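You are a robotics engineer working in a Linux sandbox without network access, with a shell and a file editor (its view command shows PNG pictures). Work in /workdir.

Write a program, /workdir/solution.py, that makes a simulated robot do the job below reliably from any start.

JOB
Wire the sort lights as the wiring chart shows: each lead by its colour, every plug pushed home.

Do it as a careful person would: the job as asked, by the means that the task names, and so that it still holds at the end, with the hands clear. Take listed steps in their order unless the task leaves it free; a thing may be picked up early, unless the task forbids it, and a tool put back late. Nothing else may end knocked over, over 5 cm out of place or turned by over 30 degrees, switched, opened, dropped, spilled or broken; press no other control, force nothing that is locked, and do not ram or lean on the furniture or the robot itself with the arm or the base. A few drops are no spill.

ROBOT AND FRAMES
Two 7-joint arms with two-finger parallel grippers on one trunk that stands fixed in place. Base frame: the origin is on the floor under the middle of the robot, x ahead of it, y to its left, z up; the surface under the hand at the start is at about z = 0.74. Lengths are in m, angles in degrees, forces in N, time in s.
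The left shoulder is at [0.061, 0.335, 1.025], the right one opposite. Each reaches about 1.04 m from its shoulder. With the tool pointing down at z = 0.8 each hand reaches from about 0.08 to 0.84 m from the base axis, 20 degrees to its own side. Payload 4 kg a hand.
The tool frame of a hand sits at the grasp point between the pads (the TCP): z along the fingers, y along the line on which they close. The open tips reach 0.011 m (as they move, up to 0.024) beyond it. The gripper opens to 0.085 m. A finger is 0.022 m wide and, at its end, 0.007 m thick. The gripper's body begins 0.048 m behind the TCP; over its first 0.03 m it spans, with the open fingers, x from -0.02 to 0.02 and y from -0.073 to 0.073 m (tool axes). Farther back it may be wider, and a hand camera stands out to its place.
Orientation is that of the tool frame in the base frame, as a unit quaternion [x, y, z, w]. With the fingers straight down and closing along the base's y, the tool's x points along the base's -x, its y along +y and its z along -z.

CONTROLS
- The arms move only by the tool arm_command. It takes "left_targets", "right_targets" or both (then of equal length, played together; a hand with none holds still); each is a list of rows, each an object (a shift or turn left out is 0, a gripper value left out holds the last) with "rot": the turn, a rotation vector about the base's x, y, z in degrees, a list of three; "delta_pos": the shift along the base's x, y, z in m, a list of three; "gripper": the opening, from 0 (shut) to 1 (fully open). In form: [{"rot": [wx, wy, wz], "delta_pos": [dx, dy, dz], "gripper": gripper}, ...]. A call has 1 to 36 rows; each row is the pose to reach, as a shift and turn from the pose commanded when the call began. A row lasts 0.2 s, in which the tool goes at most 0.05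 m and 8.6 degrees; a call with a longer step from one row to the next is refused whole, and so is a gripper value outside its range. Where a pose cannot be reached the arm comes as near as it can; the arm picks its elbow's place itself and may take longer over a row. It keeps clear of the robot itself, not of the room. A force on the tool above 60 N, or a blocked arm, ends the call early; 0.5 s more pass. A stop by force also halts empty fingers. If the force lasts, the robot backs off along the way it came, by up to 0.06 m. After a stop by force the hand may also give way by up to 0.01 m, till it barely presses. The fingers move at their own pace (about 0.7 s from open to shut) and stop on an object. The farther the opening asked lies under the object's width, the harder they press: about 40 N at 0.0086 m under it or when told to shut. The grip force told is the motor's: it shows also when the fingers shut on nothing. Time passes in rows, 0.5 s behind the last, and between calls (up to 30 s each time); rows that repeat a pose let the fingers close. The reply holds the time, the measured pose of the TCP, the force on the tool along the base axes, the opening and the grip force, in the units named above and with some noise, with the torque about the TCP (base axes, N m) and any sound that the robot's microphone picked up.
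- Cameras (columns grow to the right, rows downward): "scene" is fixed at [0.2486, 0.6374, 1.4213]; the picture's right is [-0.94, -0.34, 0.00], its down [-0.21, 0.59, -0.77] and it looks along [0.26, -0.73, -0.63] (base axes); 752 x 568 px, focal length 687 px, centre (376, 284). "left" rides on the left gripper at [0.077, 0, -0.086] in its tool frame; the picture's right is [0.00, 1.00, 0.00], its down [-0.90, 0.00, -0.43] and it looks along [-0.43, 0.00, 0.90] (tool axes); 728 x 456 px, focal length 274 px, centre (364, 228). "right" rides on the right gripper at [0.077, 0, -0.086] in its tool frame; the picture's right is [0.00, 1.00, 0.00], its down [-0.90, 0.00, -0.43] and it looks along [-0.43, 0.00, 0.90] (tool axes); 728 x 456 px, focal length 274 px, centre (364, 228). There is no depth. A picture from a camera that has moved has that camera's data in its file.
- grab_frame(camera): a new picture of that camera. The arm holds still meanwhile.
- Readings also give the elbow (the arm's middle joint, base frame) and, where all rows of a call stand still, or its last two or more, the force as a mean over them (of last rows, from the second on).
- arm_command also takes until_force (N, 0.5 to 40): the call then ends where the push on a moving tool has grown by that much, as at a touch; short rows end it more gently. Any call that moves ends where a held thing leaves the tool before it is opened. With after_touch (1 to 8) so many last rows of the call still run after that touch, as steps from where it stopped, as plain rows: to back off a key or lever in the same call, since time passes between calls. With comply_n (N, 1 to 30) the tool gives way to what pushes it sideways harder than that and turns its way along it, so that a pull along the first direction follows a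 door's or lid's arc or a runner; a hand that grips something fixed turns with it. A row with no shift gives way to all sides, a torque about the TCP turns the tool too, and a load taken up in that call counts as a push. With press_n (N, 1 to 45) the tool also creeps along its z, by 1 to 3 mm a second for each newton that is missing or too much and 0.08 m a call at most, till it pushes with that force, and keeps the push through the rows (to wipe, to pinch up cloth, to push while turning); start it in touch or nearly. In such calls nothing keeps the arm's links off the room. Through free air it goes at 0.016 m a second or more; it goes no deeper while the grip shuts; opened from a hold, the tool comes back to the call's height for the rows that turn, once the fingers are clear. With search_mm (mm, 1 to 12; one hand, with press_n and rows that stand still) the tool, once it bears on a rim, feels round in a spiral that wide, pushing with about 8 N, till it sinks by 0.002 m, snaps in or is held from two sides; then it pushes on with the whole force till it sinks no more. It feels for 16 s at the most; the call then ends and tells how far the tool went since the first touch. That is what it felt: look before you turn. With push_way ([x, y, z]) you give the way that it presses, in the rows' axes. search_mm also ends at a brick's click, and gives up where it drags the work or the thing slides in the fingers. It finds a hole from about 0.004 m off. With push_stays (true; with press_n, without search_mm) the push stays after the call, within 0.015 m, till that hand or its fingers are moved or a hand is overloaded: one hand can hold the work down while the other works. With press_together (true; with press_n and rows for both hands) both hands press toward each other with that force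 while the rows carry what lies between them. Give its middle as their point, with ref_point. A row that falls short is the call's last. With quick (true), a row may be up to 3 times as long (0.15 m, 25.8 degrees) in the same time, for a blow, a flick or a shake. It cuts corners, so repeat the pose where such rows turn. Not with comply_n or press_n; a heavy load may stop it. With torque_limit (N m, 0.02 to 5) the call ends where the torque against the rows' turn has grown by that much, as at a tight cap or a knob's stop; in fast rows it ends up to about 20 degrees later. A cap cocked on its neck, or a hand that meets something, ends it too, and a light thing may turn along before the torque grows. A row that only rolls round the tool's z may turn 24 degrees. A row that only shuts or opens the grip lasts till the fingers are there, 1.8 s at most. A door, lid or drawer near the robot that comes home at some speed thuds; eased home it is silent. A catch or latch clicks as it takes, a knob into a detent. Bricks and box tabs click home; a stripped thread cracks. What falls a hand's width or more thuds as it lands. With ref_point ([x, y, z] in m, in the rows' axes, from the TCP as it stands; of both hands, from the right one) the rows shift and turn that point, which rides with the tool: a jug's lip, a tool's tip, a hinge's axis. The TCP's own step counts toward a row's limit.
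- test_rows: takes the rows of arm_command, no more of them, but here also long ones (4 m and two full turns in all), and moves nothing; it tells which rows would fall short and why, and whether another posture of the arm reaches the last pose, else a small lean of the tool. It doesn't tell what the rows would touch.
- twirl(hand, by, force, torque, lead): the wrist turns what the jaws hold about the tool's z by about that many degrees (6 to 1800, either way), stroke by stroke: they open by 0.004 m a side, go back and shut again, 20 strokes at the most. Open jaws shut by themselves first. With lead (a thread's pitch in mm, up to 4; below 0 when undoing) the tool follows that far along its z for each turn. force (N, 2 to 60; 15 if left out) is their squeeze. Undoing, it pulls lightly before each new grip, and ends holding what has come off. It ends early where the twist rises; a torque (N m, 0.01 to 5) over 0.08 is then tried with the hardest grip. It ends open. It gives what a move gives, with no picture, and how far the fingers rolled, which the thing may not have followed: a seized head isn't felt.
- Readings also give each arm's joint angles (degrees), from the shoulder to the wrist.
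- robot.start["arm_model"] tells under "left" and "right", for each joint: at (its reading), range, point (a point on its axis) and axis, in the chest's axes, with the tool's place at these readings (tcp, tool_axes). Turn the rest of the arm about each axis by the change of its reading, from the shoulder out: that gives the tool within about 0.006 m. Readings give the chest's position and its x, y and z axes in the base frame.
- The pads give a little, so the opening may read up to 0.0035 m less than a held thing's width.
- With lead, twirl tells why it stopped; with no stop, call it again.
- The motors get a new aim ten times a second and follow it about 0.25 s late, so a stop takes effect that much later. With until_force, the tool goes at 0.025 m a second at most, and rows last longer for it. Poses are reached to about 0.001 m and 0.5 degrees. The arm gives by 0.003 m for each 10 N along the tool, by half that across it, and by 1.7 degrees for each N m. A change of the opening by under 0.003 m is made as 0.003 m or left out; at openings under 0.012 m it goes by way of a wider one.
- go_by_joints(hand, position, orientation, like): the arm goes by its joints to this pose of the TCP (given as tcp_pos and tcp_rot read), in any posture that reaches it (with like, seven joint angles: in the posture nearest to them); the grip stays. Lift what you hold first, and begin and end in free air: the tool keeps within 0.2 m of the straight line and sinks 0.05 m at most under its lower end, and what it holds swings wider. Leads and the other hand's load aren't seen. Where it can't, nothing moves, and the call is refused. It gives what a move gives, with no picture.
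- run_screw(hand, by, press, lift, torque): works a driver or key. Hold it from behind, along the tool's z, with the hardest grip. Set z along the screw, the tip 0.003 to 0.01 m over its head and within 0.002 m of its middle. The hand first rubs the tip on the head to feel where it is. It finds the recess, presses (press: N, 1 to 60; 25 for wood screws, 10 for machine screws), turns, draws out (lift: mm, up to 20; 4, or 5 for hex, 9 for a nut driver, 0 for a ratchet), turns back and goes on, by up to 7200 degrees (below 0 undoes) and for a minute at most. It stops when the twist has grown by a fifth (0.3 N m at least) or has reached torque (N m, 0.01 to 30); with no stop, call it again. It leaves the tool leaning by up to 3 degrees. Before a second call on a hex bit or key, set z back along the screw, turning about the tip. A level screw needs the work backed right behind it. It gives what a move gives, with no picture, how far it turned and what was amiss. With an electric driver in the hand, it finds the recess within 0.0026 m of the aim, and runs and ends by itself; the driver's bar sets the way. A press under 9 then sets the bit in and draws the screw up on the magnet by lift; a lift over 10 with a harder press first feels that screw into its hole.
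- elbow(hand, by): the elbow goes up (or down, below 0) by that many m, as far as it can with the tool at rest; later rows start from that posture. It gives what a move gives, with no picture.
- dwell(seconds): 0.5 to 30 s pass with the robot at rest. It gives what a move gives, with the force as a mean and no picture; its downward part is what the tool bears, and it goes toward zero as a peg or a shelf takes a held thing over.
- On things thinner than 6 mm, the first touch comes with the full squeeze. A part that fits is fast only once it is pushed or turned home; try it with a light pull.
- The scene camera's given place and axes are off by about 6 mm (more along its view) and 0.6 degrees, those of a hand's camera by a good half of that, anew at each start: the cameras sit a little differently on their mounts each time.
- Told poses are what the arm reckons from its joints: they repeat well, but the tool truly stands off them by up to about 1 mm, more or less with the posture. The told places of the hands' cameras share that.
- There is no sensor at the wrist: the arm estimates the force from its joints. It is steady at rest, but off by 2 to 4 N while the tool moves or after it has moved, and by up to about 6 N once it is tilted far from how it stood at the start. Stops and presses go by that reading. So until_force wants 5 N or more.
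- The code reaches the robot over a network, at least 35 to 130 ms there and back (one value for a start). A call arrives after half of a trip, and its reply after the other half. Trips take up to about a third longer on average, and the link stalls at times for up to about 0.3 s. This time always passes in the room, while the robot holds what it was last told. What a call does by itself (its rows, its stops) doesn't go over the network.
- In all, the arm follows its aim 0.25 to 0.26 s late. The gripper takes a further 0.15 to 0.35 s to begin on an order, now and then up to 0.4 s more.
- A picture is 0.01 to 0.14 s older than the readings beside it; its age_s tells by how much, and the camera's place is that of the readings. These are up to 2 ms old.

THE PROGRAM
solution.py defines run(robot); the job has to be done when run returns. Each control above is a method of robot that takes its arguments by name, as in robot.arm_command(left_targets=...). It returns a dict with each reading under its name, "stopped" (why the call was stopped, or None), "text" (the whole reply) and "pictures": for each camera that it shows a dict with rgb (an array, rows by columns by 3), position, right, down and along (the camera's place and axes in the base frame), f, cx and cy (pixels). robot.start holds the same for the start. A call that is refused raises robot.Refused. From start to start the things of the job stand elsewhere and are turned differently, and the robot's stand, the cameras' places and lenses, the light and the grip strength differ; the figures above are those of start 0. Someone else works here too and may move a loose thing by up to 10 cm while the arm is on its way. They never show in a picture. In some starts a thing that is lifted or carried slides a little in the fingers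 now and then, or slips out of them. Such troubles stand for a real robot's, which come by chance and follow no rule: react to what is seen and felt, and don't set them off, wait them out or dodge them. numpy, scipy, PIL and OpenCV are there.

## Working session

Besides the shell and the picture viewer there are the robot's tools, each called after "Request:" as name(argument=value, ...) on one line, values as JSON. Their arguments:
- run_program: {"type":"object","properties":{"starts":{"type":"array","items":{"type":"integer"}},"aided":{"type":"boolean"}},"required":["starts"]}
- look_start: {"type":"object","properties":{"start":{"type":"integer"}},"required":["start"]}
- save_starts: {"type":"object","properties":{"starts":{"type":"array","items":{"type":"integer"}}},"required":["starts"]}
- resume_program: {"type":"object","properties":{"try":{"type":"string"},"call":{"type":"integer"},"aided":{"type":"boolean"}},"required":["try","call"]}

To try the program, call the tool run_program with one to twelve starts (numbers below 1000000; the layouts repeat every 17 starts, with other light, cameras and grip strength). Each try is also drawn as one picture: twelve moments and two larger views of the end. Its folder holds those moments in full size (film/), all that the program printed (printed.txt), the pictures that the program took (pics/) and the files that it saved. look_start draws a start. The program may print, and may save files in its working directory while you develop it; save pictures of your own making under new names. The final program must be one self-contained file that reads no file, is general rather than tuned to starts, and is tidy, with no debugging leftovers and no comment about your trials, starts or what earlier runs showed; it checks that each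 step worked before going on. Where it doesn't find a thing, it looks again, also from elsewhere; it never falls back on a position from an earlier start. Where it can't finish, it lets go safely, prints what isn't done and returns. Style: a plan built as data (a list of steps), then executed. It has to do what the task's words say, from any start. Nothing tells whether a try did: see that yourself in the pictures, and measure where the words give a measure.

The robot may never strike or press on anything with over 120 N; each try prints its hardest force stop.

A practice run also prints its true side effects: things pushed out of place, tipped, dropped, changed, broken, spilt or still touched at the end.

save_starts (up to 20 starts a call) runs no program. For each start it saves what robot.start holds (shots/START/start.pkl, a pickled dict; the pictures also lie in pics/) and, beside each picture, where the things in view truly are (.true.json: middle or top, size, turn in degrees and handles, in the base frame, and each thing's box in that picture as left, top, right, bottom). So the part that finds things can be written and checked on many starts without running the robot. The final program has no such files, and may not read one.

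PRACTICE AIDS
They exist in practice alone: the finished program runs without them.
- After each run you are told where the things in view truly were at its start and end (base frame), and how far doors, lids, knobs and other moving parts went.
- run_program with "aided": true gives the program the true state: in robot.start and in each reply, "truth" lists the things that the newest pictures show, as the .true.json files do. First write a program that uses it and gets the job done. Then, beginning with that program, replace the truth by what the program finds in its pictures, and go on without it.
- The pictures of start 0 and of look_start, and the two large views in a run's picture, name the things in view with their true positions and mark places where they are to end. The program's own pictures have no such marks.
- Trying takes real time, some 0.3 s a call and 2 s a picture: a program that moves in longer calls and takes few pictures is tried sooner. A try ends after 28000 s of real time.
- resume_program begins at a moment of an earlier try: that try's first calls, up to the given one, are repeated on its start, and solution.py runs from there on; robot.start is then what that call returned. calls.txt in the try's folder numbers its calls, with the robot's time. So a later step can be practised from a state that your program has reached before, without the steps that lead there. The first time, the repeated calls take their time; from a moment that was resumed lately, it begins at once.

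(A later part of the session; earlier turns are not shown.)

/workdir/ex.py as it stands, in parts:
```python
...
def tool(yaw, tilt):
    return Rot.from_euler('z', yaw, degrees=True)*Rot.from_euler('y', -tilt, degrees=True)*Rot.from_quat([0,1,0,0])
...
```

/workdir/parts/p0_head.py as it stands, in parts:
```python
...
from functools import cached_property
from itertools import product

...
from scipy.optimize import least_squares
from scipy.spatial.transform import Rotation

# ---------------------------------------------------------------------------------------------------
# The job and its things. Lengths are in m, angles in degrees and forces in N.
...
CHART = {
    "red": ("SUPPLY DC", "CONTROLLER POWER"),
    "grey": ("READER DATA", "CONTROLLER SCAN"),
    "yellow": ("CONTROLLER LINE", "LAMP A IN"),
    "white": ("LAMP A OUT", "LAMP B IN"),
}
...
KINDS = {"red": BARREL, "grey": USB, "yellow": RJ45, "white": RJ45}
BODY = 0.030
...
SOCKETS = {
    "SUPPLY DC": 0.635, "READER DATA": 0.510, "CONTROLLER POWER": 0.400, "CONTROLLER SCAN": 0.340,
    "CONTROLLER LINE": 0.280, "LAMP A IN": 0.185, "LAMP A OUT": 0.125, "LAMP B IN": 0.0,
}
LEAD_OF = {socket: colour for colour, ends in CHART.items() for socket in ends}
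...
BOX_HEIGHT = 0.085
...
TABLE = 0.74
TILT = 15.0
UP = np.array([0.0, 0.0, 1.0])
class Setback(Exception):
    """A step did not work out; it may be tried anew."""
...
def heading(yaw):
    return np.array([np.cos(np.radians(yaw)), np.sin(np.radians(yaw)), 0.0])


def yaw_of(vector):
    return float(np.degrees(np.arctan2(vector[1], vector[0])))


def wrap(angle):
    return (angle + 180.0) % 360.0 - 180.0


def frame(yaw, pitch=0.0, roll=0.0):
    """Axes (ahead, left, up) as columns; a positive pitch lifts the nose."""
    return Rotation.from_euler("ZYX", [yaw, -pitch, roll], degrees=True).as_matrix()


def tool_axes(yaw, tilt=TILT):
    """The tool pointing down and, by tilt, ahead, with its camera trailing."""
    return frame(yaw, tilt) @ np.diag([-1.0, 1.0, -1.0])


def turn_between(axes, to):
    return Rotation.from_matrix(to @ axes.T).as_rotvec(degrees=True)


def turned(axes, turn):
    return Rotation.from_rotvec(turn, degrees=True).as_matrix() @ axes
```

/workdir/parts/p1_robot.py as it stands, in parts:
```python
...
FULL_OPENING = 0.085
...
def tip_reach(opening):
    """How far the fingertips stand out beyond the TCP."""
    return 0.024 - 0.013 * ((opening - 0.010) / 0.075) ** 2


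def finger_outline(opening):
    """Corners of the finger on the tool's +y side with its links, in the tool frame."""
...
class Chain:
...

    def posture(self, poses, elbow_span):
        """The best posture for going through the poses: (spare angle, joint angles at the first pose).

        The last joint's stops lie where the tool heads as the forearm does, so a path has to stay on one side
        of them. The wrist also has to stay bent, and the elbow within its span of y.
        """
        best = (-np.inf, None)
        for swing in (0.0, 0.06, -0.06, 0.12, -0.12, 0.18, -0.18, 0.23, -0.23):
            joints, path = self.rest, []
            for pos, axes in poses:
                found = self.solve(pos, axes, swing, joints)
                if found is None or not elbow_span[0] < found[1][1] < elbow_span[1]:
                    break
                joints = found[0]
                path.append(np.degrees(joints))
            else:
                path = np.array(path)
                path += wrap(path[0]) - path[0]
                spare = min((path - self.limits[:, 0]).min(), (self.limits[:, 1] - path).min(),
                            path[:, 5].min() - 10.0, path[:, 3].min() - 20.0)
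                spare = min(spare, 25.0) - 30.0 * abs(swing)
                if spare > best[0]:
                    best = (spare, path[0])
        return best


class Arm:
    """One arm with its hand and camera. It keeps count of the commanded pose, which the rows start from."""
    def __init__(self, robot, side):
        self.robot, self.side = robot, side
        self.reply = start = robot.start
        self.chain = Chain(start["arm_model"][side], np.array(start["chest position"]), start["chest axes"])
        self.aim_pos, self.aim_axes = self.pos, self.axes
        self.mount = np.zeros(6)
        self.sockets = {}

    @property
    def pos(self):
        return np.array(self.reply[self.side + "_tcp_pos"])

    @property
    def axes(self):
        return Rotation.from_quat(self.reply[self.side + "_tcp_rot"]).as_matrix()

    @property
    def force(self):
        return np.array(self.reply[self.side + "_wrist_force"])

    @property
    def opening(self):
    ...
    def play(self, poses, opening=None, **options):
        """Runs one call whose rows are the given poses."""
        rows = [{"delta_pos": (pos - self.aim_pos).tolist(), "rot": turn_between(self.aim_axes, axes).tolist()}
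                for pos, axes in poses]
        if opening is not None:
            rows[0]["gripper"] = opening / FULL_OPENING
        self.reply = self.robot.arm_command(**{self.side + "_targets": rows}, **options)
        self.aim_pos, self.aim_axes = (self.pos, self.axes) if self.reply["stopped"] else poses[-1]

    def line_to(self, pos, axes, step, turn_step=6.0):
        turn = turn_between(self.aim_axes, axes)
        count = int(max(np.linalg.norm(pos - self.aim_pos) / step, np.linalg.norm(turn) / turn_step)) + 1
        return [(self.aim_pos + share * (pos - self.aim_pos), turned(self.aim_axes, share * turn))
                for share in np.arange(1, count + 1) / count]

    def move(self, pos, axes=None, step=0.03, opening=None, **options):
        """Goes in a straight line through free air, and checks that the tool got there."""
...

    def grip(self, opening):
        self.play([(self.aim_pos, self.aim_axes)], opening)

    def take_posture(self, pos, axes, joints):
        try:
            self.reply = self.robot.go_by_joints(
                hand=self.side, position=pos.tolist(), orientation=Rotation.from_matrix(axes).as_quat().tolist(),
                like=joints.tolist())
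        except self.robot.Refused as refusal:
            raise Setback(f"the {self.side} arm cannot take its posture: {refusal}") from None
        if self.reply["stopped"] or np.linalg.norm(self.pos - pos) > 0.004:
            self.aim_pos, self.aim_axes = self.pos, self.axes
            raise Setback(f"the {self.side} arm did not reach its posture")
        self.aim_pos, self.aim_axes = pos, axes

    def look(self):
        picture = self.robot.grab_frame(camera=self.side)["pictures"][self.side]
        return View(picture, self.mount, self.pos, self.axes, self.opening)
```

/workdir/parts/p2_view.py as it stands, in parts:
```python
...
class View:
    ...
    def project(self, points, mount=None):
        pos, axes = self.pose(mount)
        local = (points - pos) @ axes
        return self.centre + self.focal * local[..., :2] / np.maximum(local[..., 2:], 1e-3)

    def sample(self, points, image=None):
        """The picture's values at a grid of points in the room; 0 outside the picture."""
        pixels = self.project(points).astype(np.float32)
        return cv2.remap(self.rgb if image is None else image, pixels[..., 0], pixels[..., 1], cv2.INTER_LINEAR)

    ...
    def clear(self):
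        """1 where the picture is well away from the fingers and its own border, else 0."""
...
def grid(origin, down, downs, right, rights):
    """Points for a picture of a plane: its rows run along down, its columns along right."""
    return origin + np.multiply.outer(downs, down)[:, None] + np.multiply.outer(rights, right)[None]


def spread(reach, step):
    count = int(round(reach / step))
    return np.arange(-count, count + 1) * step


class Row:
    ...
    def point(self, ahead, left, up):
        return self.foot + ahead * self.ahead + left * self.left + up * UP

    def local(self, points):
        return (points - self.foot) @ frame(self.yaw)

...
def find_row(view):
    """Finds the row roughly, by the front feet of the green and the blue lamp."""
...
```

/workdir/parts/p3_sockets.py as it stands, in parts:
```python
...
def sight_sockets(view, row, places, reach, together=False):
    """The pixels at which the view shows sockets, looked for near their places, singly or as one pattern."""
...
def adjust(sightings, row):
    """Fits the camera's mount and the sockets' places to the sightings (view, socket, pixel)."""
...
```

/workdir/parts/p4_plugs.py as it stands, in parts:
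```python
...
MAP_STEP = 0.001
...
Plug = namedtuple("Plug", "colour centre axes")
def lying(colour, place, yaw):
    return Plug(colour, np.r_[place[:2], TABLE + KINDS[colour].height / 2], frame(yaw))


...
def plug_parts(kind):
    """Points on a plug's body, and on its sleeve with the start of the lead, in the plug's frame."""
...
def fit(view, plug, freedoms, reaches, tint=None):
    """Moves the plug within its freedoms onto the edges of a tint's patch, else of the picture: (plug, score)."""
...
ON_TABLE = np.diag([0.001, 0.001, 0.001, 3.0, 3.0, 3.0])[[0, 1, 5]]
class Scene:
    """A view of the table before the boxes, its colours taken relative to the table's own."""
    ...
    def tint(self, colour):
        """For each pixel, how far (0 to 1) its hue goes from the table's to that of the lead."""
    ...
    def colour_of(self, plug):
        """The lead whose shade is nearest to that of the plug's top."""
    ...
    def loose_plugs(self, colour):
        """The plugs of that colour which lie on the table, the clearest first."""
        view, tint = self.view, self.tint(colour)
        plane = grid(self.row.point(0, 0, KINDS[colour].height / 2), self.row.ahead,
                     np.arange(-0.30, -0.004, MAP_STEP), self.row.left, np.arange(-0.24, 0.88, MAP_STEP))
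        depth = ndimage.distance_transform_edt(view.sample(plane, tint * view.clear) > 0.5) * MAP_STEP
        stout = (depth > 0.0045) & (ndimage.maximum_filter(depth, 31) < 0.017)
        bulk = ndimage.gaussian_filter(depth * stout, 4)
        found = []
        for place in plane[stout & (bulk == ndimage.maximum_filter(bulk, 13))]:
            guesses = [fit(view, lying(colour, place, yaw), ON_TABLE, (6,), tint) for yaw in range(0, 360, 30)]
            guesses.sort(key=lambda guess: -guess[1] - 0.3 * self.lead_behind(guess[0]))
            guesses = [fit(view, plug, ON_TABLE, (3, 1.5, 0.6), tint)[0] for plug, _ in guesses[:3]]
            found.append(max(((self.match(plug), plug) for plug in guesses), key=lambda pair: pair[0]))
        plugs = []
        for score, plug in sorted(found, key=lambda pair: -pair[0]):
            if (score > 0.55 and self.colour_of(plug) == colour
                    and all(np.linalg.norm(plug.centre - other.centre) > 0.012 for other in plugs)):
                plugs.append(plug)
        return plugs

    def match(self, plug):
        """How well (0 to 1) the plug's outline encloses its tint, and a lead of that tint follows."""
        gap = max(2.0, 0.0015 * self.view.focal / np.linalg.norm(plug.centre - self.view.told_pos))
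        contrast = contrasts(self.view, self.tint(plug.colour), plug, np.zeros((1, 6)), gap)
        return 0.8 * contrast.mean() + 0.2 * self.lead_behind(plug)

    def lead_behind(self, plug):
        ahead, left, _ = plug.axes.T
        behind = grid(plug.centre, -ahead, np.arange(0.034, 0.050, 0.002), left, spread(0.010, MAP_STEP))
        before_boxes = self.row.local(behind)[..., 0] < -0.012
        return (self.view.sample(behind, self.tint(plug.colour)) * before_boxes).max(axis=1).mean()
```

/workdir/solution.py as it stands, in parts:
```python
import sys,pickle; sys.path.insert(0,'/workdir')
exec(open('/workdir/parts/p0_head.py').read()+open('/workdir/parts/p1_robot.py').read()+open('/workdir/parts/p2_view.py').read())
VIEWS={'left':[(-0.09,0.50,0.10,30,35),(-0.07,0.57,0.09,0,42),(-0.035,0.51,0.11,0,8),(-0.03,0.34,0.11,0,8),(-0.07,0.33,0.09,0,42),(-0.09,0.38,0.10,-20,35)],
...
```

```bash
cd /workdir; python - <<'E'
s=open('parts/p4_plugs.py').read()
s=s.replace("score > 0.55","score > 0.6")
s+='''
    def room(self, plug, colour=None):
        """How wide the bare table is on both sides of the plug; with a colour, only that lead counts."""
        view = self.view
        busy = (np.linalg.norm(self.hues, axis=-1) > 0.1 if colour is None else self.tint(colour) > 0.5) * view.clear
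        body = view.project(plug.centre + plug_parts(KINDS[plug.colour])[0] * [1.1, 1.2, 1.1] @ plug.axes.T)
        cv2.fillConvexPoly(busy, cv2.convexHull(np.round(body).astype(np.int32)), 0)
        ahead, left, _ = plug.axes.T
        across = spread(0.04, MAP_STEP)
        strip = grid(np.r_[plug.centre[:2], TABLE + 0.002], left, across, ahead, np.arange(-0.015, 0.011, MAP_STEP))
        taken = ((view.sample(strip, busy) > 0.5) & (self.row.local(strip)[..., 0] < -0.003)).sum(axis=1) > 1
        beside = np.abs(across) - KINDS[plug.colour].width / 2
        return beside[taken & (beside > 0.002)].min(initial=0.03)

    def clutter(self, place):
        """The share of the table round a place that is not seen to be bare."""
        patch = grid(place, self.row.ahead, spread(0.03, 0.002), self.row.left, spread(0.028, 0.002))
        bare = (np.linalg.norm(self.hues, axis=-1) < 0.1) * self.view.clear
        return 1.0 - self.view.sample(patch, bare).mean()
'''
open('parts/p4_plugs.py','w').write(s)

s=open('parts/p1_robot.py').read()
s=s.replace('''    def posture(self, poses, elbow_span):''','''    def posture(self, poses, elbow_span, present):''')
s=s.replace('''spare = min(spare, 25.0) - 30.0 * abs(swing)
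                if spare > best[0]:
                    best = (spare, path[0])
        return best
''','''merit = min(spare, 25.0) - 30.0 * abs(swing) - 0.02 * abs(path[0, 6] - present[6])
                if spare > 2.0 and merit > best[0]:
                    best = (merit, path[0])
        return best[1]
''')
s=s.replace('"""The best posture for going through the poses: (spare angle, joint angles at the first pose).','"""The best joint angles at the first pose for going on through the others, or None.')
s=s.replace('''        self.sockets = {}
''','''        self.row, self.sockets = None, {}
''')
s=s.replace('''    @property
    def opening(self):''','''    @property
    def joints(self):
        return self.reply[self.side + "_joint angles"]

    @property
    def opening(self):''')
s=s.replace('''    def grip(self, opening):''','''    def place(self, pos, axes):
        """Moves, then takes out what the joints' friction has left over."""
        self.move(pos, axes, step=0.01)
        for _ in range(3):
            if np.linalg.norm(pos - self.pos) < 0.0005:
                break
            self.play([(self.aim_pos + pos - self.pos, turned(self.aim_axes, turn_between(self.axes, axes)))])

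    def lower(self, pos, axes):
        """Comes down gently, and tells whether the tool got there without meeting anything."""
        self.play(self.line_to(pos, axes, 0.005), until_force=10)
        return self.pos[2] < pos[2] + 0.002

    def relax(self):
        """Takes the strain out of the arm without moving the tool."""
        self.play(self.line_to(self.pos, self.axes, 0.005, 1.0))

    def grip(self, opening):''')
s=s.replace('''    def look(self):
''','''    def look(self):
        self.reply = self.robot.dwell(seconds=0.5)
''')
s=s.replace('''        picture = self.robot.grab_frame(camera=self.side)["pictures"][self.side]
''','''        picture = self.robot.grab_frame(camera=self.side)["pictures"][self.side]
        LOG.picture(self, picture)  # dev
''')
s=s.replace('''        self.aim_pos, self.aim_axes = (self.pos, self.axes) if''','''        LOG.reply(self)  # dev
        self.aim_pos, self.aim_axes = (self.pos, self.axes) if''')
s=s.replace('''        if self.reply["stopped"] or np.linalg''','''        LOG.reply(self)  # dev
        if self.reply["stopped"] or np.linalg''')
open('parts/p1_robot.py','w').write(s)
s=open('parts/p0_head.py').read()
s=s.replace("from itertools import product","from itertools import permutations, product")
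s=s.replace("from scipy.spatial.transform import Rotation\n","from scipy.spatial.transform import Rotation\nimport sys; sys.path.insert(0, '/workdir'); from devlog import LOG  # dev\n")
open('parts/p0_head.py','w').write(s)
E
cat > devlog.py <<'E'
import pickle, numpy as np
np.set_printoptions(suppress=True,linewidth=200,precision=4)
class Log:
    def __init__(s): s.out=None; s.views=[]; s.clock=0; s.elbow=9; s.job=None; s.calls=0
    def __call__(s,*a):
        if s.out is None: s.out=open('log.txt','w')
        print('%6.1f'%s.clock,*[round(float(x),4) if isinstance(x,(float,np.floating)) else x for x in a],file=s.out,flush=True)
    def reply(s,arm):
        r=arm.reply; s.clock=r['clock']
        odd=[l for l in r['text'].split('\n') if l and not l.startswith(('left_','right_','left joints','right joints','clock','chest'))]
        if odd: s('   TEXT',arm.side,[l[:170] for l in odd])
        if s.job and s.job.row is not None:
            e=r['right_elbow'][1]-s.job.row.foot[1]
            if e<-0.155 and e<s.elbow-0.005: s('   ELBOW',e)
            s.elbow=min(s.elbow,e)
    def picture(s,arm,p):
        s.clock=arm.reply['clock']
        q={k:v for k,v in p.items() if k!='rgb'}
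        s.views.append(dict(side=arm.side,pic=q,pos=arm.pos,axes=arm.axes,w=arm.opening,mount=arm.mount.copy(),clock=s.clock,row=None if arm.row is None else (arm.row.foot,arm.row.yaw),sockets=dict(arm.sockets)))
        pickle.dump(s.views,open('views.pkl','wb'))
    @property
    def n(s): return '#%d'%(len(s.views)-1)
LOG=Log()
E
cat > parts/p5_grasp.py <<'E'


# ---------------------------------------------------------------------------------------------------
# Holding a plug
# ---------------------------------------------------------------------------------------------------

HOVER = 0.05 * UP
CARRY = 0.035 * UP
FINGER_ROOM = 0.0135

# A firm grasp will do for plugging in; any other only for moving the plug to a better place.
Grasp = namedtuple("Grasp", "pos axes opening is_firm")


def in_hand(plug, tool_pos, tool_axes):
    return Plug(plug.colour, (plug.centre - tool_pos) @ tool_axes, tool_axes.T @ plug.axes)


def in_room(held, tool_pos, tool_axes):
    return Plug(held.colour, tool_pos + tool_axes @ held.centre, tool_axes @ held.axes)


def tool_for(held, plug):
    """The tool's pose that brings the held plug to where the given one is."""
    axes = plug.axes @ held.axes.T
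    return plug.centre - axes @ held.centre, axes


def before_socket(row, place, colour, gap):
    """A plug in line with the socket at that place, its body short of the box by gap."""
    return Plug(colour, place - (BODY / 2 + gap) * row.ahead, frame(row.yaw))


def clearance(row, home, pos, axes, opening):
    """How far the hand stays from the boxes, their lamps, and the plugs in the sockets named by home."""
    finger = finger_outline(opening)
    finger = np.vstack([finger + share * (np.roll(finger, 2, axis=0) - finger) for share in (0, 0.25, 0.5, 0.75)])
    palm = [0.04 * heading(yaw) - [0, 0, back] for yaw in range(0, 360, 30) for back in (0.078, 0.1)]
    ahead, left, up = row.local(pos + np.vstack([finger, finger * [1, -1, 1], palm]) @ axes.T).T
    gaps = [np.maximum(-ahead, up - BOX_HEIGHT), np.maximum(0.02 - ahead, up - BOX_HEIGHT - 0.042)]
    gaps += [np.max([-0.06 - ahead, np.abs(left - SOCKETS[socket]) - 0.009, 0.025 - up], axis=0) for socket in home]
    return np.min(gaps)


def grasps(plug, row, home, room):
    """Ways to take a lying plug that keep clear of the boxes, the best first."""
    width, yaw = KINDS[plug.colour].width, yaw_of(plug.axes[:, 0])
    is_firm = room >= FINGER_ROOM
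    for tilt, skew in ((TILT, 0), (25, 0), (TILT, 12), (25, 12), (25, 25), (35, 25), (35, 40)):
        # Where another lead runs close by, the fingers stand steeper and close above it.
        tilt, rise = (tilt, 0.0012) if is_firm else (tilt - 10, 0.005)
        axes = tool_axes(yaw - skew * np.sign(wrap(yaw - row.yaw)), tilt)
        tip = np.r_[plug.centre[:2], TABLE + rise + 0.011 * np.sin(np.radians(tilt))] - 0.0025 * plug.axes[:, 0]
        pos = tip - tip_reach(width) * axes[:, 2]
        opening = width + 2 * np.clip(room - 0.011, 0.003, 0.007) + 0.03 * np.sin(np.radians(skew))
        if clearance(row, home, pos, axes, opening) > 0.004:
            yield Grasp(pos, axes, opening, is_firm and tilt < 30)
E
cat > parts/p6_job.py <<'E'


# ---------------------------------------------------------------------------------------------------
# The work
# ---------------------------------------------------------------------------------------------------

# Poses from which a hand sees the sockets: (ahead, left, up, yaw, tilt) in the row's frame.
SOCKET_VIEWS = {
    "right": [(-0.07, 0.30, 0.09, 0, 42), (-0.09, 0.25, 0.10, 20, 35), (-0.035, 0.28, 0.11, 0, 8),
              (-0.035, 0.125, 0.11, 0, 8), (-0.09, 0.14, 0.10, -30, 35), (-0.07, 0.07, 0.09, 0, 42)],
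    "left": [(-0.07, 0.33, 0.09, 0, 42), (-0.09, 0.38, 0.10, -20, 35), (-0.035, 0.34, 0.11, 0, 8),
             (-0.035, 0.51, 0.11, 0, 8), (-0.09, 0.50, 0.10, 30, 35), (-0.07, 0.57, 0.09, 0, 42)],
}
ROW_MIDDLE = 0.31
LOOKOUT_BACK, LOOKOUT_HEIGHT = 0.17, 0.24

ACROSS_TABLE = ON_TABLE[:2]
IN_FINGERS = np.array([[0, 0, 0.001, 0, 0, 0], [0, 0, 0, 0, 2.5, 0]])


class Job:
    """What is known of the table, and the actions that the plan is made of."""

    def __init__(self, robot):
        self.arms = {side: Arm(robot, side) for side in ("left", "right")}
        self.arm = self.arms["right"]
        self.row = None
        self.scene = None
        self.loose = {colour: [] for colour in CHART}
        self.crowding = {}
        self.home = set()
        self.held = None
        LOG.job = self  # dev

    # Getting about

    @property
    def elbow_span(self):
        """The elbows stay over the table, since a wall may stand beside it."""
        if self.row is None:
            return -0.38, 0.6
        return self.row.foot[1] - 0.145, self.row.foot[1] + 0.95

    def nearest_arms(self, left):
        return [self.arms[side] for side in (("left", "right") if left > ROW_MIDDLE else ("right", "left"))]

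    def lookout(self, left):
        return self.row.point(-LOOKOUT_BACK, np.clip(left, -0.02, 0.70), LOOKOUT_HEIGHT)

    def rise(self):
        """Brings the working hand up and back into free air."""
        arm = self.arm
        if arm.pos[2] < TABLE + 0.11:
            arm.move(np.r_[arm.aim_pos[:2], TABLE + 0.12], step=0.015)
        if arm.pos[2] < TABLE + LOOKOUT_HEIGHT - 0.02:
            arm.move(self.lookout(self.row.local(arm.pos)[1]))

    def park(self, arm):
        pos = np.array([0.38, self.row.foot[1] + (0.68 if arm.side == "left" else 0.0), 1.10])
        if np.linalg.norm(arm.pos - pos) > 0.01:
            outward = yaw_of(pos - arm.chain.points[1])
            for turn in (40, 60, 25):
                axes = tool_axes(outward + (turn if arm.side == "left" else -turn), 0)
                joints = arm.chain.posture([(pos, axes)], self.elbow_span, arm.joints)
                if joints is not None:
                    return arm.take_posture(pos, axes, joints)
            raise Setback(f"the {arm.side} arm cannot get out of the way")

    def set_out(self, arm, poses):
        """Takes the arm to the first pose, in a posture that suits the others too; False if there is none."""
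        joints = arm.chain.posture(poses, self.elbow_span, arm.joints)
        if joints is None:
            return False
        self.rise()
        if self.row is not None:
            self.park(self.arms["left" if arm.side == "right" else "right"])
        self.arm = arm
        arm.take_posture(*poses[0], joints)
        return True

    # Looking

    def find_boxes(self):
        arm = self.arms["right"]
        for place in ([0.47, -0.20, 1.06], [0.47, -0.27, 1.08], [0.43, -0.12, 1.10], [0.52, -0.16, 1.10]):
            if self.set_out(arm, [(np.array(place), tool_axes(0, 8))]):
                self.row = find_row(arm.look())
                if self.row is not None:
                    return
        raise Setback("the row of boxes is not to be seen")

    def calibrate(self, side):
        """Looks at the sockets from several sides, to learn their places and how the hand's camera sits."""
        arm, row = self.arms[side], self.row

        def pose(ahead, left, up, yaw, tilt):
            return row.point(ahead, left, up), tool_axes(row.yaw + yaw, tilt)

        poses = [pose(*view) for view in SOCKET_VIEWS[side]]
        if not self.set_out(arm, [(self.lookout(SOCKET_VIEWS[side][0][1]), tool_axes(row.yaw, 25))] + poses):
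            raise Setback(f"the {side} hand cannot reach the boxes")
        if arm.opening < FULL_OPENING - 0.005:
            arm.grip(FULL_OPENING)
        arm.mount[:] = 0.0
        places, views, sightings = {socket: row.socket(socket) for socket in SOCKETS}, [], []
        for view in SOCKET_VIEWS[side]:
            arm.move(*pose(*view))
            views.append(arm.look())
            pixels = sight_sockets(views[-1], row, places, 0.02 if len(sightings) < 6 else 0.008, together=True)
            sightings += [(views[-1], socket, pixel) for socket, pixel in pixels.items()]
            if sightings:
                arm.mount[:], row, places = adjust(sightings, self.row)
        sightings = [(view, socket, pixel) for view in views
                     for socket, pixel in sight_sockets(view, row, places, 0.002).items()]
        if len(sightings) < 15:
            raise Setback(f"the {side} camera made out too few sockets")
        arm.mount[:], arm.row, arm.sockets = adjust(sightings, self.row)
        LOG("calibrated", side, len(sightings), np.sort([np.linalg.norm(v.project(arm.sockets[n]) - p) for v, n, p in sightings])[[12, -1]].round(2), arm.mount.round(4), arm.row.foot, arm.row.yaw)  # dev
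        self.row = arm.row

    def look_over(self, left):
        """Looks down on the table from that far along the row."""
        for arm, yaw in product(self.nearest_arms(left), (0, -25, 25)):
            if self.set_out(arm, [(self.lookout(left), tool_axes(self.row.yaw + yaw, 8))]):
                if arm.opening < FULL_OPENING - 0.005:
                    arm.grip(FULL_OPENING)
                self.scene = Scene(arm.look(), arm.row)
                return
        raise Setback("no hand can get over the table")

    def find_plugs(self, colour):
        """Finds the loose plugs of a lead, left to right, looking first where they were last seen."""
        empty = [SOCKETS[socket] for socket in CHART[colour] if socket not in self.home]
        first = np.mean([self.row.local(plug.centre)[1] for plug in self.loose[colour]] or empty)
        found = []
        for left in (first, first + 0.12, first - 0.12, 0.6, 0.3, 0.0):
            self.look_over(left)
            for plug in self.scene.loose_plugs(colour):
                if all(np.linalg.norm(plug.centre - other.centre) > 0.015 for other in found):
                    found.append(plug)
            LOG(LOG.n, "look for", colour, [(p.centre[:2].round(3), round(yaw_of(p.axes[:, 0])), round(float(self.scene.match(p)), 2), round(float(self.scene.room(p)), 3)) for p in found])  # dev
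            if len(found) >= len(empty):
                break
        self.loose[colour] = sorted(found[:len(empty)], key=lambda plug: -self.row.local(plug.centre)[1])
        if not found:
            raise Setback(f"no loose {colour} plug is to be seen")

    def survey(self, colour):
        """Notes where a lead's plugs lie, and which other leads run close to them."""
        self.find_plugs(colour)
        for other in CHART:
            self.crowding[colour, other] = sum(
                self.scene.room(plug, other) < FINGER_ROOM + 0.004 for plug in self.loose[colour])

    def plug_for(self, socket):
        """The loose plug for a socket; of two, the left one goes left, so that the lead gets no twist."""
        colour = LEAD_OF[socket]
        return self.loose[colour][-1 if CHART[colour].index(socket) else 0]

    # Plugging in

    def approach(self, plug, socket):
        """Brings a hand over the plug, in a posture that reaches on to the socket if any does."""
        room = max(self.scene.room(plug), FINGER_ROOM)
        ways = list(grasps(plug, self.row, self.home, room))
        for reaches_socket, grasp, arm in product((True, False), ways, self.nearest_arms(SOCKETS[socket])):
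            poses = [(self.lookout(self.row.local(plug.centre)[1]), grasp.axes), (grasp.pos, grasp.axes)]
            if reaches_socket:
                gripped = plug._replace(axes=frame(yaw_of(-grasp.axes[:, 0])))
                seat = before_socket(arm.row, arm.sockets[socket], plug.colour, 0.0)
                poses.append(tool_for(in_hand(gripped, grasp.pos, grasp.axes), seat))
            if self.set_out(arm, poses):
                arm.move(np.r_[grasp.pos[:2], TABLE + 0.15], opening=grasp.opening)
                arm.move(grasp.pos + HOVER)
                return reaches_socket
        raise Setback(f"no hand can get at the {plug.colour} plug")

    def pick_up(self, plug):
        """Takes a close look at the plug, grips it, and notes how it sits; tells whether the grasp is firm."""
        arm, colour = self.arm, plug.colour
        scene = Scene(arm.look(), arm.row)
        near = [seen for seen in scene.loose_plugs(colour) if np.linalg.norm(seen.centre - plug.centre) < 0.015
                and seen.axes[:, 0] @ plug.axes[:, 0] > 0.9]
        if not near:
            raise Setback(f"the {colour} plug no longer lies where it was seen")
        plug = near[0]
        grasp = next(grasps(plug, arm.row, self.home, scene.room(plug)), None)
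        LOG(LOG.n, "hover", plug.centre, yaw_of(plug.axes[:, 0]), "match", scene.match(plug), "room", scene.room(plug), grasp and (grasp.opening, grasp.is_firm, round(np.degrees(np.arccos(-grasp.axes[2, 2]))), round(yaw_of(-grasp.axes[:, 0]))), np.round(arm.joints))  # dev
        if grasp is None:
            raise Setback(f"there is no room for the hand at the {colour} plug")
        arm.move(grasp.pos + HOVER / 2, grasp.axes, step=0.01, opening=grasp.opening)
        if not arm.lower(grasp.pos, grasp.axes):
            raise Setback(f"the fingers met something on their way down to the {colour} plug")
        arm.place(grasp.pos, grasp.axes)
        arm.grip(0.0)
        view = arm.look()
        gripped, _ = fit(view, lying(colour, plug.centre + arm.axes[:, 1] * (arm.axes[:, 1] @ (arm.pos - plug.centre)),
                                     yaw_of(-arm.axes[:, 0])), ACROSS_TABLE, (3, 1, 0.4))
        LOG(LOG.n, "gripped w", arm.opening, arm.reply[arm.side + "_grip_force"], "F", arm.force, "dz", arm.pos[2] - grasp.pos[2], "fit-plug", ((gripped.centre - plug.centre) @ gripped.axes * 1e3).round(1), "in hand", (in_hand(gripped, arm.pos, arm.axes).centre * 1e3).round(1), scene.colour_of(plug), Scene(view, arm.row).colour_of(gripped), _)  # dev
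        if arm.opening < 0.009:
            raise Setback(f"the fingers missed the {colour} plug")
        self.held = in_hand(gripped, arm.pos, arm.axes)
        self.look_at_pick = in_hand(fit(view, gripped, IN_FINGERS, (1, 0.4))[0], arm.pos, arm.axes)
        return grasp.is_firm and abs(arm.opening - KINDS[colour].width) < 0.0012

    def check_hold(self):
        """Sees whether the plug has shifted in the fingers; a small shift is allowed for."""
        arm = self.arm
        view = arm.look()
        before = in_room(self.look_at_pick, arm.pos, arm.axes)
        now, score = fit(view, before, IN_FINGERS, (4, 1.5, 0.5))
        shift, turn = now.centre - before.centre, turn_between(before.axes, now.axes)
        LOG(LOG.n, "hold", (shift * 1e3).round(1), turn.round(1), score, "w", arm.opening, "ref", ((before.centre - in_room(self.held, arm.pos, arm.axes).centre) * 1e3).round(1), turn_between(in_room(self.held, arm.pos, arm.axes).axes, before.axes).round(1))  # dev
        if abs(arm.opening - KINDS[now.colour].width) > 0.002 or np.linalg.norm(shift) > 0.002 or np.linalg.norm(turn) > 5:
            raise Setback(f"the {now.colour} plug has slipped in the fingers")

    def enter(self, socket):
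        """Carries the plug to the socket and brings its nose into the opening."""
        arm, row, colour = self.arm, self.arm.row, self.held.colour
        nose = KINDS[colour].nose

        def pose(gap):
            return tool_for(self.held, before_socket(row, arm.sockets[socket], colour, gap))

        def depth():
            return (arm.pos - pose(nose)[0]) @ row.ahead

        pos, axes = pose(nose + 0.015)
        arm.move(np.r_[arm.aim_pos[:2], (pos + CARRY)[2]], step=0.012)
        arm.move(pos + CARRY, axes, step=0.015)
        arm.move(pos, step=0.012)
        self.check_hold()
        arm.place(*pose(nose + 0.002))
        start = arm.pos  # dev
        arm.play(arm.line_to(arm.aim_pos + 0.008 * row.ahead, arm.aim_axes, 0.0015))
        LOG("entered", depth(), "off", ((start - pose(nose + 0.002)[0]) * 1e3).round(1), ((arm.pos - pose(nose)[0]) * 1e3).round(1), "F", arm.force)  # dev
        if depth() < 0.0035:
            arm.move(*pose(nose + 0.001), step=0.003)
            arm.play([(arm.aim_pos, arm.aim_axes)] * 3, press_n=9, search_mm=5, push_way=row.ahead.tolist())
            arm.aim_pos, arm.aim_axes = arm.pos, arm.axes
            LOG("searched", depth(), ((arm.pos - pose(nose)[0]) * 1e3).round(1), turn_between(axes, arm.axes).round(1), "F", arm.force)  # dev
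            if depth() < 0.003:
                raise Setback(f"the {colour} plug did not find its way into {socket}")
        return pose(0.0)

    def push(self, home_pos, axes):
        """Pushes in small steps, holding the tool's bearing and easing side loads; True once it snaps."""
        arm, way = self.arm, self.arm.row.ahead
        for _ in range(40):
            side_load = arm.force - (arm.force @ way) * way
            ease = 0.0001 * side_load * (np.linalg.norm(side_load) > 4)
            arm.play([(arm.aim_pos + 0.002 * way + ease, turned(arm.aim_axes, turn_between(arm.axes, axes)))])
            LOG("   push", ((arm.pos - home_pos) * 1e3).round(1), turn_between(axes, arm.axes).round(1), arm.force)  # dev
            if arm.heard_snap:
                LOG("snap", ((arm.pos - home_pos) * 1e3).round(1), "F", arm.force)  # dev
                return True
            if arm.reply["stopped"] or -arm.force @ way > 50 or (arm.pos - home_pos) @ way > 0.002:
                break
        return False

    def release(self):
        arm = self.arm
        arm.relax()
        arm.grip(KINDS[self.held.colour].width + 0.012)
        self.held = None
        arm.move(arm.pos + HOVER, arm.axes, step=0.012)

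    def gap_at(self, socket):
        """How far the body of the plug in a socket stands off the box, as the working hand sees it."""
        arm, colour = self.arm, LEAD_OF[socket]
        scene = Scene(arm.look(), arm.row)
        seat = before_socket(arm.row, arm.sockets[socket], colour, 0.0)
        plug, score = fit(scene.view, before_socket(arm.row, arm.sockets[socket], colour, 0.002), ACROSS_TABLE, (4, 1.5, 0.5))
        LOG(LOG.n, "seat", socket, ((plug.centre - seat.centre) * 1e3).round(1), score, scene.match(plug), scene.lead_behind(plug), scene.colour_of(plug))  # dev
        return (seat.centre - plug.centre) @ arm.row.ahead

    def plug_in(self, socket):
        colour = LEAD_OF[socket]
        self.find_plugs(colour)
        plug = self.plug_for(socket)
        reaches_socket = self.approach(plug, socket)
        if not (self.pick_up(plug) and reaches_socket):
            raise Setback(f"the {colour} plug has to be laid in a better place first")
        snapped = self.push(*self.enter(socket))
        self.release()
        self.gap_at(socket)
        self.home.add(socket)
        self.loose[colour] = [other for other in self.loose[colour] if other is not plug]

    def lay_down(self):
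        """Lays the held plug on a bare spot of the table, heading for the boxes."""
        arm, row, colour = self.arm, self.arm.row, self.held.colour
        ahead, left, up = row.local(in_room(self.held, arm.pos, arm.axes).centre)
        if up > 0.02 and ahead > -0.04:
            arm.move(arm.pos - (0.045 + ahead) * row.ahead, arm.axes, step=0.005)
        spots = [row.point(-back, left + aside, 0.0) for back in (0.08, 0.1, 0.12, 0.15) for aside in spread(0.06, 0.015)]
        spot = min(spots, key=lambda spot: self.scene.clutter(spot) + 0.3 * np.linalg.norm(spot - arm.pos) + sum(
            abs(row.local(spot)[1] - SOCKETS[socket]) < 0.04 for socket in self.home))
        pos, axes = tool_for(self.held, lying(colour, spot, row.yaw))
        LOG("lay down", spot)  # dev
        arm.move(np.r_[arm.aim_pos[:2], max(arm.aim_pos[2], pos[2] + 0.03)], step=0.012)
        arm.move(np.r_[pos[:2], arm.aim_pos[2]], axes, step=0.015)
        arm.lower(pos, axes)

    def let_go(self):
        """Sets down what the working hand holds, and brings the hand clear."""
        arm = self.arm
        arm.relax()
        if self.held is not None and arm.opening > 0.009:
            try:
                self.lay_down()
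            except Setback as setback:
                print(f"Letting go where it is: {setback}.")
        self.held = None
        if arm.opening < 0.025:
            arm.grip(arm.opening + 0.012)
        self.rise()

    def clear_hands(self):
        self.rise()
        for arm in self.arms.values():
            self.park(arm)
E
cat > parts/p7_plan.py <<'E'


# ---------------------------------------------------------------------------------------------------
# The plan
# ---------------------------------------------------------------------------------------------------

Step = namedtuple("Step", "action arguments")
TRIES = 5

GROUNDWORK = [
    Step(Job.find_boxes, ()),
    Step(Job.calibrate, ("right",)),
    Step(Job.calibrate, ("left",)),
]


def wiring_order(job):
    """The empty sockets, in the order in which the leads get least in each other's way."""
    def trouble(order):
        total = 0.0
        for index, earlier in enumerate(order):
            for later in order[index + 1:]:
                total += job.crowding.get((earlier, later), 0)
                for plug, socket in product(job.loose[later], CHART[earlier]):
                    ahead, left, _ = job.row.local(plug.centre)
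                    total += np.clip((0.06 - abs(left - SOCKETS[socket])) / 0.03, 0, 1) * np.clip(2 + 8 * ahead, 0, 2)
        return total

    def nearness(socket):
        return job.row.local(job.plug_for(socket).centre)[0] if job.loose[LEAD_OF[socket]] else 0.0

    order = min(permutations(reversed(CHART)), key=trouble)
    LOG("order", order, trouble(order), {k: v for k, v in job.crowding.items() if v})  # dev
    return [socket for colour in order for socket in sorted(CHART[colour], key=nearness, reverse=True)
            if socket not in job.home]


def execute(job, plan):
    """Runs the steps in turn, each anew after a setback; tells whether all of them worked."""
    all_worked = True
    for step in plan:
        for _ in range(TRIES):
            try:
                LOG("STEP", step.action.__name__, *step.arguments)  # dev
                step.action(job, *step.arguments)
                break
            except Setback as setback:
                print(f"{step.action.__name__} {' '.join(step.arguments)}: {setback}.")
                LOG("SETBACK", setback)  # dev
                job.let_go()
        else:
            all_worked = False
    return all_worked


def run(robot):
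    job = Job(robot)
    if execute(job, GROUNDWORK):
        execute(job, [Step(Job.survey, (colour,)) for colour in CHART])
        execute(job, [Step(Job.plug_in, (socket,)) for socket in wiring_order(job)])
        execute(job, [Step(Job.clear_hands, ())])
    missing = [f"the {LEAD_OF[socket]} plug is not home in {socket}" for socket in SOCKETS if socket not in job.home]
    print("Not done: " + "; ".join(missing) + "." if missing else "All eight plugs are home.")
E
cat > build.sh <<'E'
#!/bin/bash
# ./build.sh [final]
cd /workdir
if [ "$1" = final ]; then cat parts/p*.py | grep -v '# dev$' > solution.py; else cat parts/p*.py > solution.py; fi
python -c "import ast;ast.parse(open('/workdir/solution.py').read())" && wc -l solution.py
E
chmod +x build.sh; ./build.sh
```

```text
1083 solution.py
```

Request:
run_program(starts=[0], aided=true)

```text
start 0: the program crashed; ended at 414 s after 216 calls; force stops 0; side effects: none; picture: runs/011_start0/film.png
truly, at the start (base frame, m): red lead middle [0.487, 0.227, 0.743]; red plug middle [0.595, 0.295, 0.746], turned -94.0 degrees; red plug middle [0.585, 0.145, 0.746], turned -94.0 degrees; grey lead middle [0.495, -0.001, 0.743]; grey plug middle [0.595, 0.033, 0.745], turned -93.0 degrees; grey plug middle [0.589, -0.077, 0.745], turned -93.0 degrees; yellow lead middle [0.41, -0.114, 0.743]; yellow plug middle [0.511, -0.069, 0.747], turned -90.0 degrees; yellow plug middle [0.511, -0.159, 0.747], turned -90.0 degrees; white lead middle [0.438, -0.27, 0.743]; white plug middle [0.535, -0.212, 0.747], turned -85.0 degrees; white plug middle [0.543, -0.311, 0.747], turned -85.0 degrees
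truly, at the end (base frame, m): red lead middle [0.487, 0.226, 0.743]; red plug middle [0.595, 0.295, 0.746], turned -94.0 degrees; red plug middle [0.585, 0.145, 0.746], turned -94.0 degrees; grey lead middle [0.53, 0.177, 0.758]; grey plug middle [0.634, 0.165, 0.779], turned -90.0 degrees; grey plug middle [0.608, 0.164, 0.786], turned -62.0 degrees; yellow lead middle [0.41, -0.114, 0.743]; yellow plug middle [0.511, -0.069, 0.747], turned -90.0 degrees; yellow plug middle [0.511, -0.159, 0.747], turned -90.0 degrees; white lead middle [0.539, -0.282, 0.761]; white plug middle [0.636, -0.22, 0.78], turned -90.0 degrees; white plug middle [0.636, -0.345, 0.78], turned -90.0 degrees; wiring chart middle [0.885, -0.077, 0.873], turned -88.0 degrees
plug_in READER DATA: the left hand fell short of its aim.
plug_in READER DATA: the left hand fell short of its aim.
Letting go where it is: the left hand fell short of its aim.
Traceback (most recent call last):
  File "solution.py", line 1065, in execute
    step.action(job, *step.arguments)
    ~~~~~~~~~~~^^^^^^^^^^^^^^^^^^^^^^
  File "solution.py", line 982, in plug_in
    snapped = self.push(*self.enter(socket))
                         ~~~~~~~~~~^^^^^^^^
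  File "solution.py", line 929, in enter
    arm.move(pos, step=0.012)
    ~~~~~~~~^^^^^^^^^^^^^^^^^
  File "solution.py", line 243, in move
    raise Setback(f"the {self.side} hand fell short of its aim")
<run_path>.Setback: the left hand fell short of its aim

During handling of the above exception, another exception occurred:

Traceback (most recent call last):
  File "solution.py", line 1080, in run
    execute(job, [Step(Job.plug_in, (socket,)) for socket in wiring_order(job)])
    ~~~~~~~^^^^^^^^^^^^^^^^^^^^^^^^^^^^^^^^^^^^^^^^^^^^^^^^^^^^^^^^^^^^^^^^^^^^^
  File "solution.py", line 1070, in execute
    job.let_go()
    ~~~~~~~~~~^^
  File "solution.py", line 1015, in let_go
    self.rise()
    ~~~~~~~~~^^
  File "solution.py", line 752, in rise
    arm.move(np.r_[arm.aim_pos[:2], TABLE + 0.12], step=0.015)
    ~~~~~~~~^^^^^^^^^^^^^^^^^^^^^^^^^^^^^^^^^^^^^^^^^^^^^^^^^^
  File "solution.py", line 243, in move
    raise Setback(f"the {self.side} hand fell short of its aim")
<run_path>.Setback: the left hand fell short of its aim
```

```bash
cd /workdir; wc -l parts/*; cut -c1-230 runs/011_start0/log.txt | grep -v "   push"; grep "   push" runs/011_start0/log.txt | head -24
```

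```text
   93 parts/p0_head.py
  190 parts/p1_robot.py
   93 parts/p2_view.py
   95 parts/p3_sockets.py
  170 parts/p4_plugs.py
   57 parts/p5_grasp.py
  322 parts/p6_job.py
   63 parts/p7_plan.py
 1083 total
   0.0 STEP find_boxes
   2.7 STEP calibrate right
  28.2 calibrated right 26 [0.15 0.63] [ 0.0039  0.0024 -0.0024  0.004   0.0017 -0.0014] [ 0.6489 -0.3439  0.7404] -0.0062
  28.2 STEP calibrate left
  63.3 calibrated left 25 [0.16 0.42] [-0.0013 -0.0016  0.0123  0.0043 -0.001  -0.0037] [ 0.6498 -0.3457  0.7392] 0.0155
  63.3 STEP survey red
  71.9 #13 look for red [(array([0.586, 0.145]), -3, 0.89, 0.03), (array([0.595, 0.294]), -3, 0.89, 0.03)]
  71.9 STEP survey grey
  75.6 #14 look for grey [(array([ 0.591, -0.077]), -4, 0.86, 0.03), (array([0.597, 0.033]), -4, 0.79, 0.03)]
  75.6 STEP survey yellow
  81.6 #15 look for yellow [(array([ 0.508, -0.157]), 0, 0.72, 0.03), (array([ 0.508, -0.067]), 1, 0.67, 0.006)]
  81.6 STEP survey white
  86.7 #16 look for white [(array([ 0.541, -0.31 ]), 5, 0.77, 0.03), (array([ 0.534, -0.209]), 4, 0.73, 0.03)]
  86.7 order ('white', 'grey', 'yellow', 'red') 1.4896 {('yellow', 'grey'): np.int64(1), ('yellow', 'white'): np.int64(1)}
  86.7 STEP plug_in LAMP B IN
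 102.9 #17 look for white [(array([ 0.542, -0.31 ]), 4, 0.77, 0.03), (array([ 0.534, -0.21 ]), 3, 0.73, 0.03)]
 136.1 #18 hover [ 0.5406 -0.3096  0.747 ] 5.1 match 0.8344 room 0.03 (np.float64(0.031), True, 15, 5) [  41.   45.   61.  117.  -71.   44. -114.]
 143.0 #19 gripped w 0.0168 39.7 F [1.3 0.8 0.2] dz 0.0001 fit-plug [0.8 0.7 0. ] in hand [-3.8  1.  21.9] white white 6.9645
 149.4 #20 hold [-0.  -0.   0.5] [0.  1.2 0. ] 6.3824 w 0.0168 ref [0. 0. 0.] [0.  2.2 0. ]
 155.4 entered 0.0047 off [0.4 0.4 1. ] [4.7 0.  0.1] F [-4.1  2.  -0.9]
 159.9    TEXT right ['heard: snap']
 159.9 snap [ 0.9  0.1 -0.1] F [-10.9   1.7  -0.1]
 164.5 #21 seat LAMP B IN [0.7 0.3 0. ] 8.3499 0.4668 0.9913 white
 164.5 STEP plug_in LAMP A OUT
 170.8 #22 look for white [(array([ 0.538, -0.213]), 29, 0.75, 0.03)]
 193.9 #23 hover [ 0.5374 -0.2125  0.747 ] 28.5 match 0.7742 room 0.03 (np.float64(0.031), True, 15, 29) [ 50.  47.  61. 114. -71.  49. -99.]
 200.6 #24 gripped w 0.0172 40.1 F [-0.1  1.   1. ] dz 0.0003 fit-plug [0.7 0.9 0. ] in hand [-3.6  1.1 22.1] white white 7.5634
 206.4 #25 hold [-0.1 -0.   0.5] [0.  1.7 0. ] 7.0472 w 0.0168 ref [0. 0. 0.] [0.  2.5 0. ]
 211.7 entered 0.004 off [-1.   0.2 -0.3] [ 4.   0.2 -0.4] F [-3.8  1.2 -0.1]
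 217.2    TEXT right ['heard: snap']
 217.2 snap [ 0.9  0.8 -0.6] F [-12.2  -0.7   1. ]
 221.9 #26 seat LAMP A OUT [0.  0.8 0. ] 9.0403 0.8764 0.9998 white
 221.9 STEP plug_in READER DATA
 242.7 #27 look for grey [(array([ 0.591, -0.077]), -4, 0.84, 0.03), (array([0.596, 0.033]), -2, 0.81, 0.03)]
 257.5 #28 hover [0.5952 0.0325 0.7455] -3.0 match 0.8245 room 0.03 (np.float64(0.031), True, 15, -3) [ 21.  47. -21.  85.  36.  42. 122.]
 263.8 #29 gripped w 0.0168 40.0 F [1.6 0.  1. ] dz 0.0002 fit-plug [-0.4 -0.9  0. ] in hand [-2.1 -0.5 23.1] grey grey 4.8466
 270.3 #30 hold [-0.  -0.  -0.5] [-0.  -0.4  0. ] 5.2236 w 0.0168 ref [0.  0.  0.1] [ 0.   3.2 -0. ]
 275.4 entered 0.0023 off [-0.1  0.6 -0.5] [2.3 0.2 0.5] F [-6.9  0.   4.9]
 293.7    TEXT left ['the left tool went since the first touch: [0.0015, 0.0012, 0.0014]']
 293.7 searched 0.0036 [3.6 0.8 1.8] [-1.1  1.6 -0.6] F [-7.8  0.6 -0.1]
 297.6    TEXT left ['heard: snap']
 297.6 snap [-1.3  0.1  1. ] F [-17.5   1.6   1.6]
 301.7 SETBACK the left hand fell short of its aim
 304.4 STEP plug_in READER DATA
 309.5 #31 look for grey [(array([ 0.59 , -0.056]), -40, 0.8, 0.03)]
 312.6 #32 look for grey [(array([ 0.59 , -0.056]), -40, 0.82, 0.03)]
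 320.2 #33 look for grey [(array([ 0.59 , -0.056]), -40, 0.62, 0.03)]
 334.9 #34 look for grey [(array([ 0.59 , -0.056]), -40, 0.78, 0.03)]
 342.7 #35 look for grey [(array([ 0.59 , -0.056]), -40, 0.7, 0.03)]
 361.5 #36 look for grey [(array([ 0.59 , -0.056]), -40, 0.54, 0.03)]
 393.8 #37 hover [ 0.5891 -0.0567  0.7455] -41.4 match 0.8526 room 0.03 (np.float64(0.031), True, 15, -41) [ 15.  56. -40.  77.  45.  47. 154.]
 402.5 #38 gripped w 0.0172 39.8 F [0.7 1.  0.1] dz 0.0003 fit-plug [ 1.7 -0.9  0. ] in hand [-5.  -0.1 24. ] grey grey 5.1006
 409.1 SETBACK the left hand fell short of its aim
 156.1    push [-6.5  0.4  0.3] [-0.2  0.   0.1] [-3.2  1.4 -2.5]
 156.9    push [-5.2  0.3  0. ] [-0.   0.1 -0. ] [-6.2  1.4 -0.7]
 157.6    push [-4.6  0.   0. ] [0.3 0.2 0. ] [-8.8  2.7  0.3]
 158.4    push [-3.5  0.3  0.3] [ 0.2  0.3 -0.1] [-11.6   2.6   0.7]
 159.2    push [-1.1  0.4 -0.1] [-0.3 -0.2  0.1] [-9.9  2.   0. ]
 159.9    push [ 0.9  0.1 -0.1] [-0.  -0.2 -0. ] [-10.9   1.7  -0.1]
 212.4    push [-7.6  0.4 -0.4] [0.  0.3 0. ] [-6.6  0.8  0.5]
 213.2    push [-5.5  0.7 -0.4] [-0.4 -0.1 -0.1] [-5.7  1.2 -1.4]
 214.0    push [-4.9  0.2 -0.7] [0.3 0.  0. ] [-8.4  1.2  0.9]
 214.8    push [-4.1  0.5 -0.3] [-0.2  0.3  0.1] [-11.2   0.4   2. ]
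 215.7    push [-3.3  0.5 -0.7] [ 0.2 -0.1  0. ] [-13.8  -0.3   2. ]
 216.4    push [-0.9  0.5 -0.5] [0.1 0.  0.1] [-11.7  -0.3   1. ]
 217.2    push [ 0.9  0.8 -0.6] [-0.1  0.  -0.4] [-12.2  -0.7   1. ]
 294.5    push [-5.4  0.2  1. ] [ 0.1  0.5 -0.1] [-10.6  -0.3  -1.6]
 295.2    push [-4.6  0.1  1. ] [ 0.2  0.2 -0. ] [-11.2  -1.3   0.2]
 296.1    push [-4.6  0.1  0.8] [ 0.2 -0.1  0.1] [-16.7   0.3   2.1]
 296.8    push [-4.4  0.1  0.9] [0.2 0.1 0.1] [-19.9   0.4   3.3]
 297.6    push [-1.3  0.1  1. ] [-0.  0. -0.] [-17.5   1.6   1.6]
```

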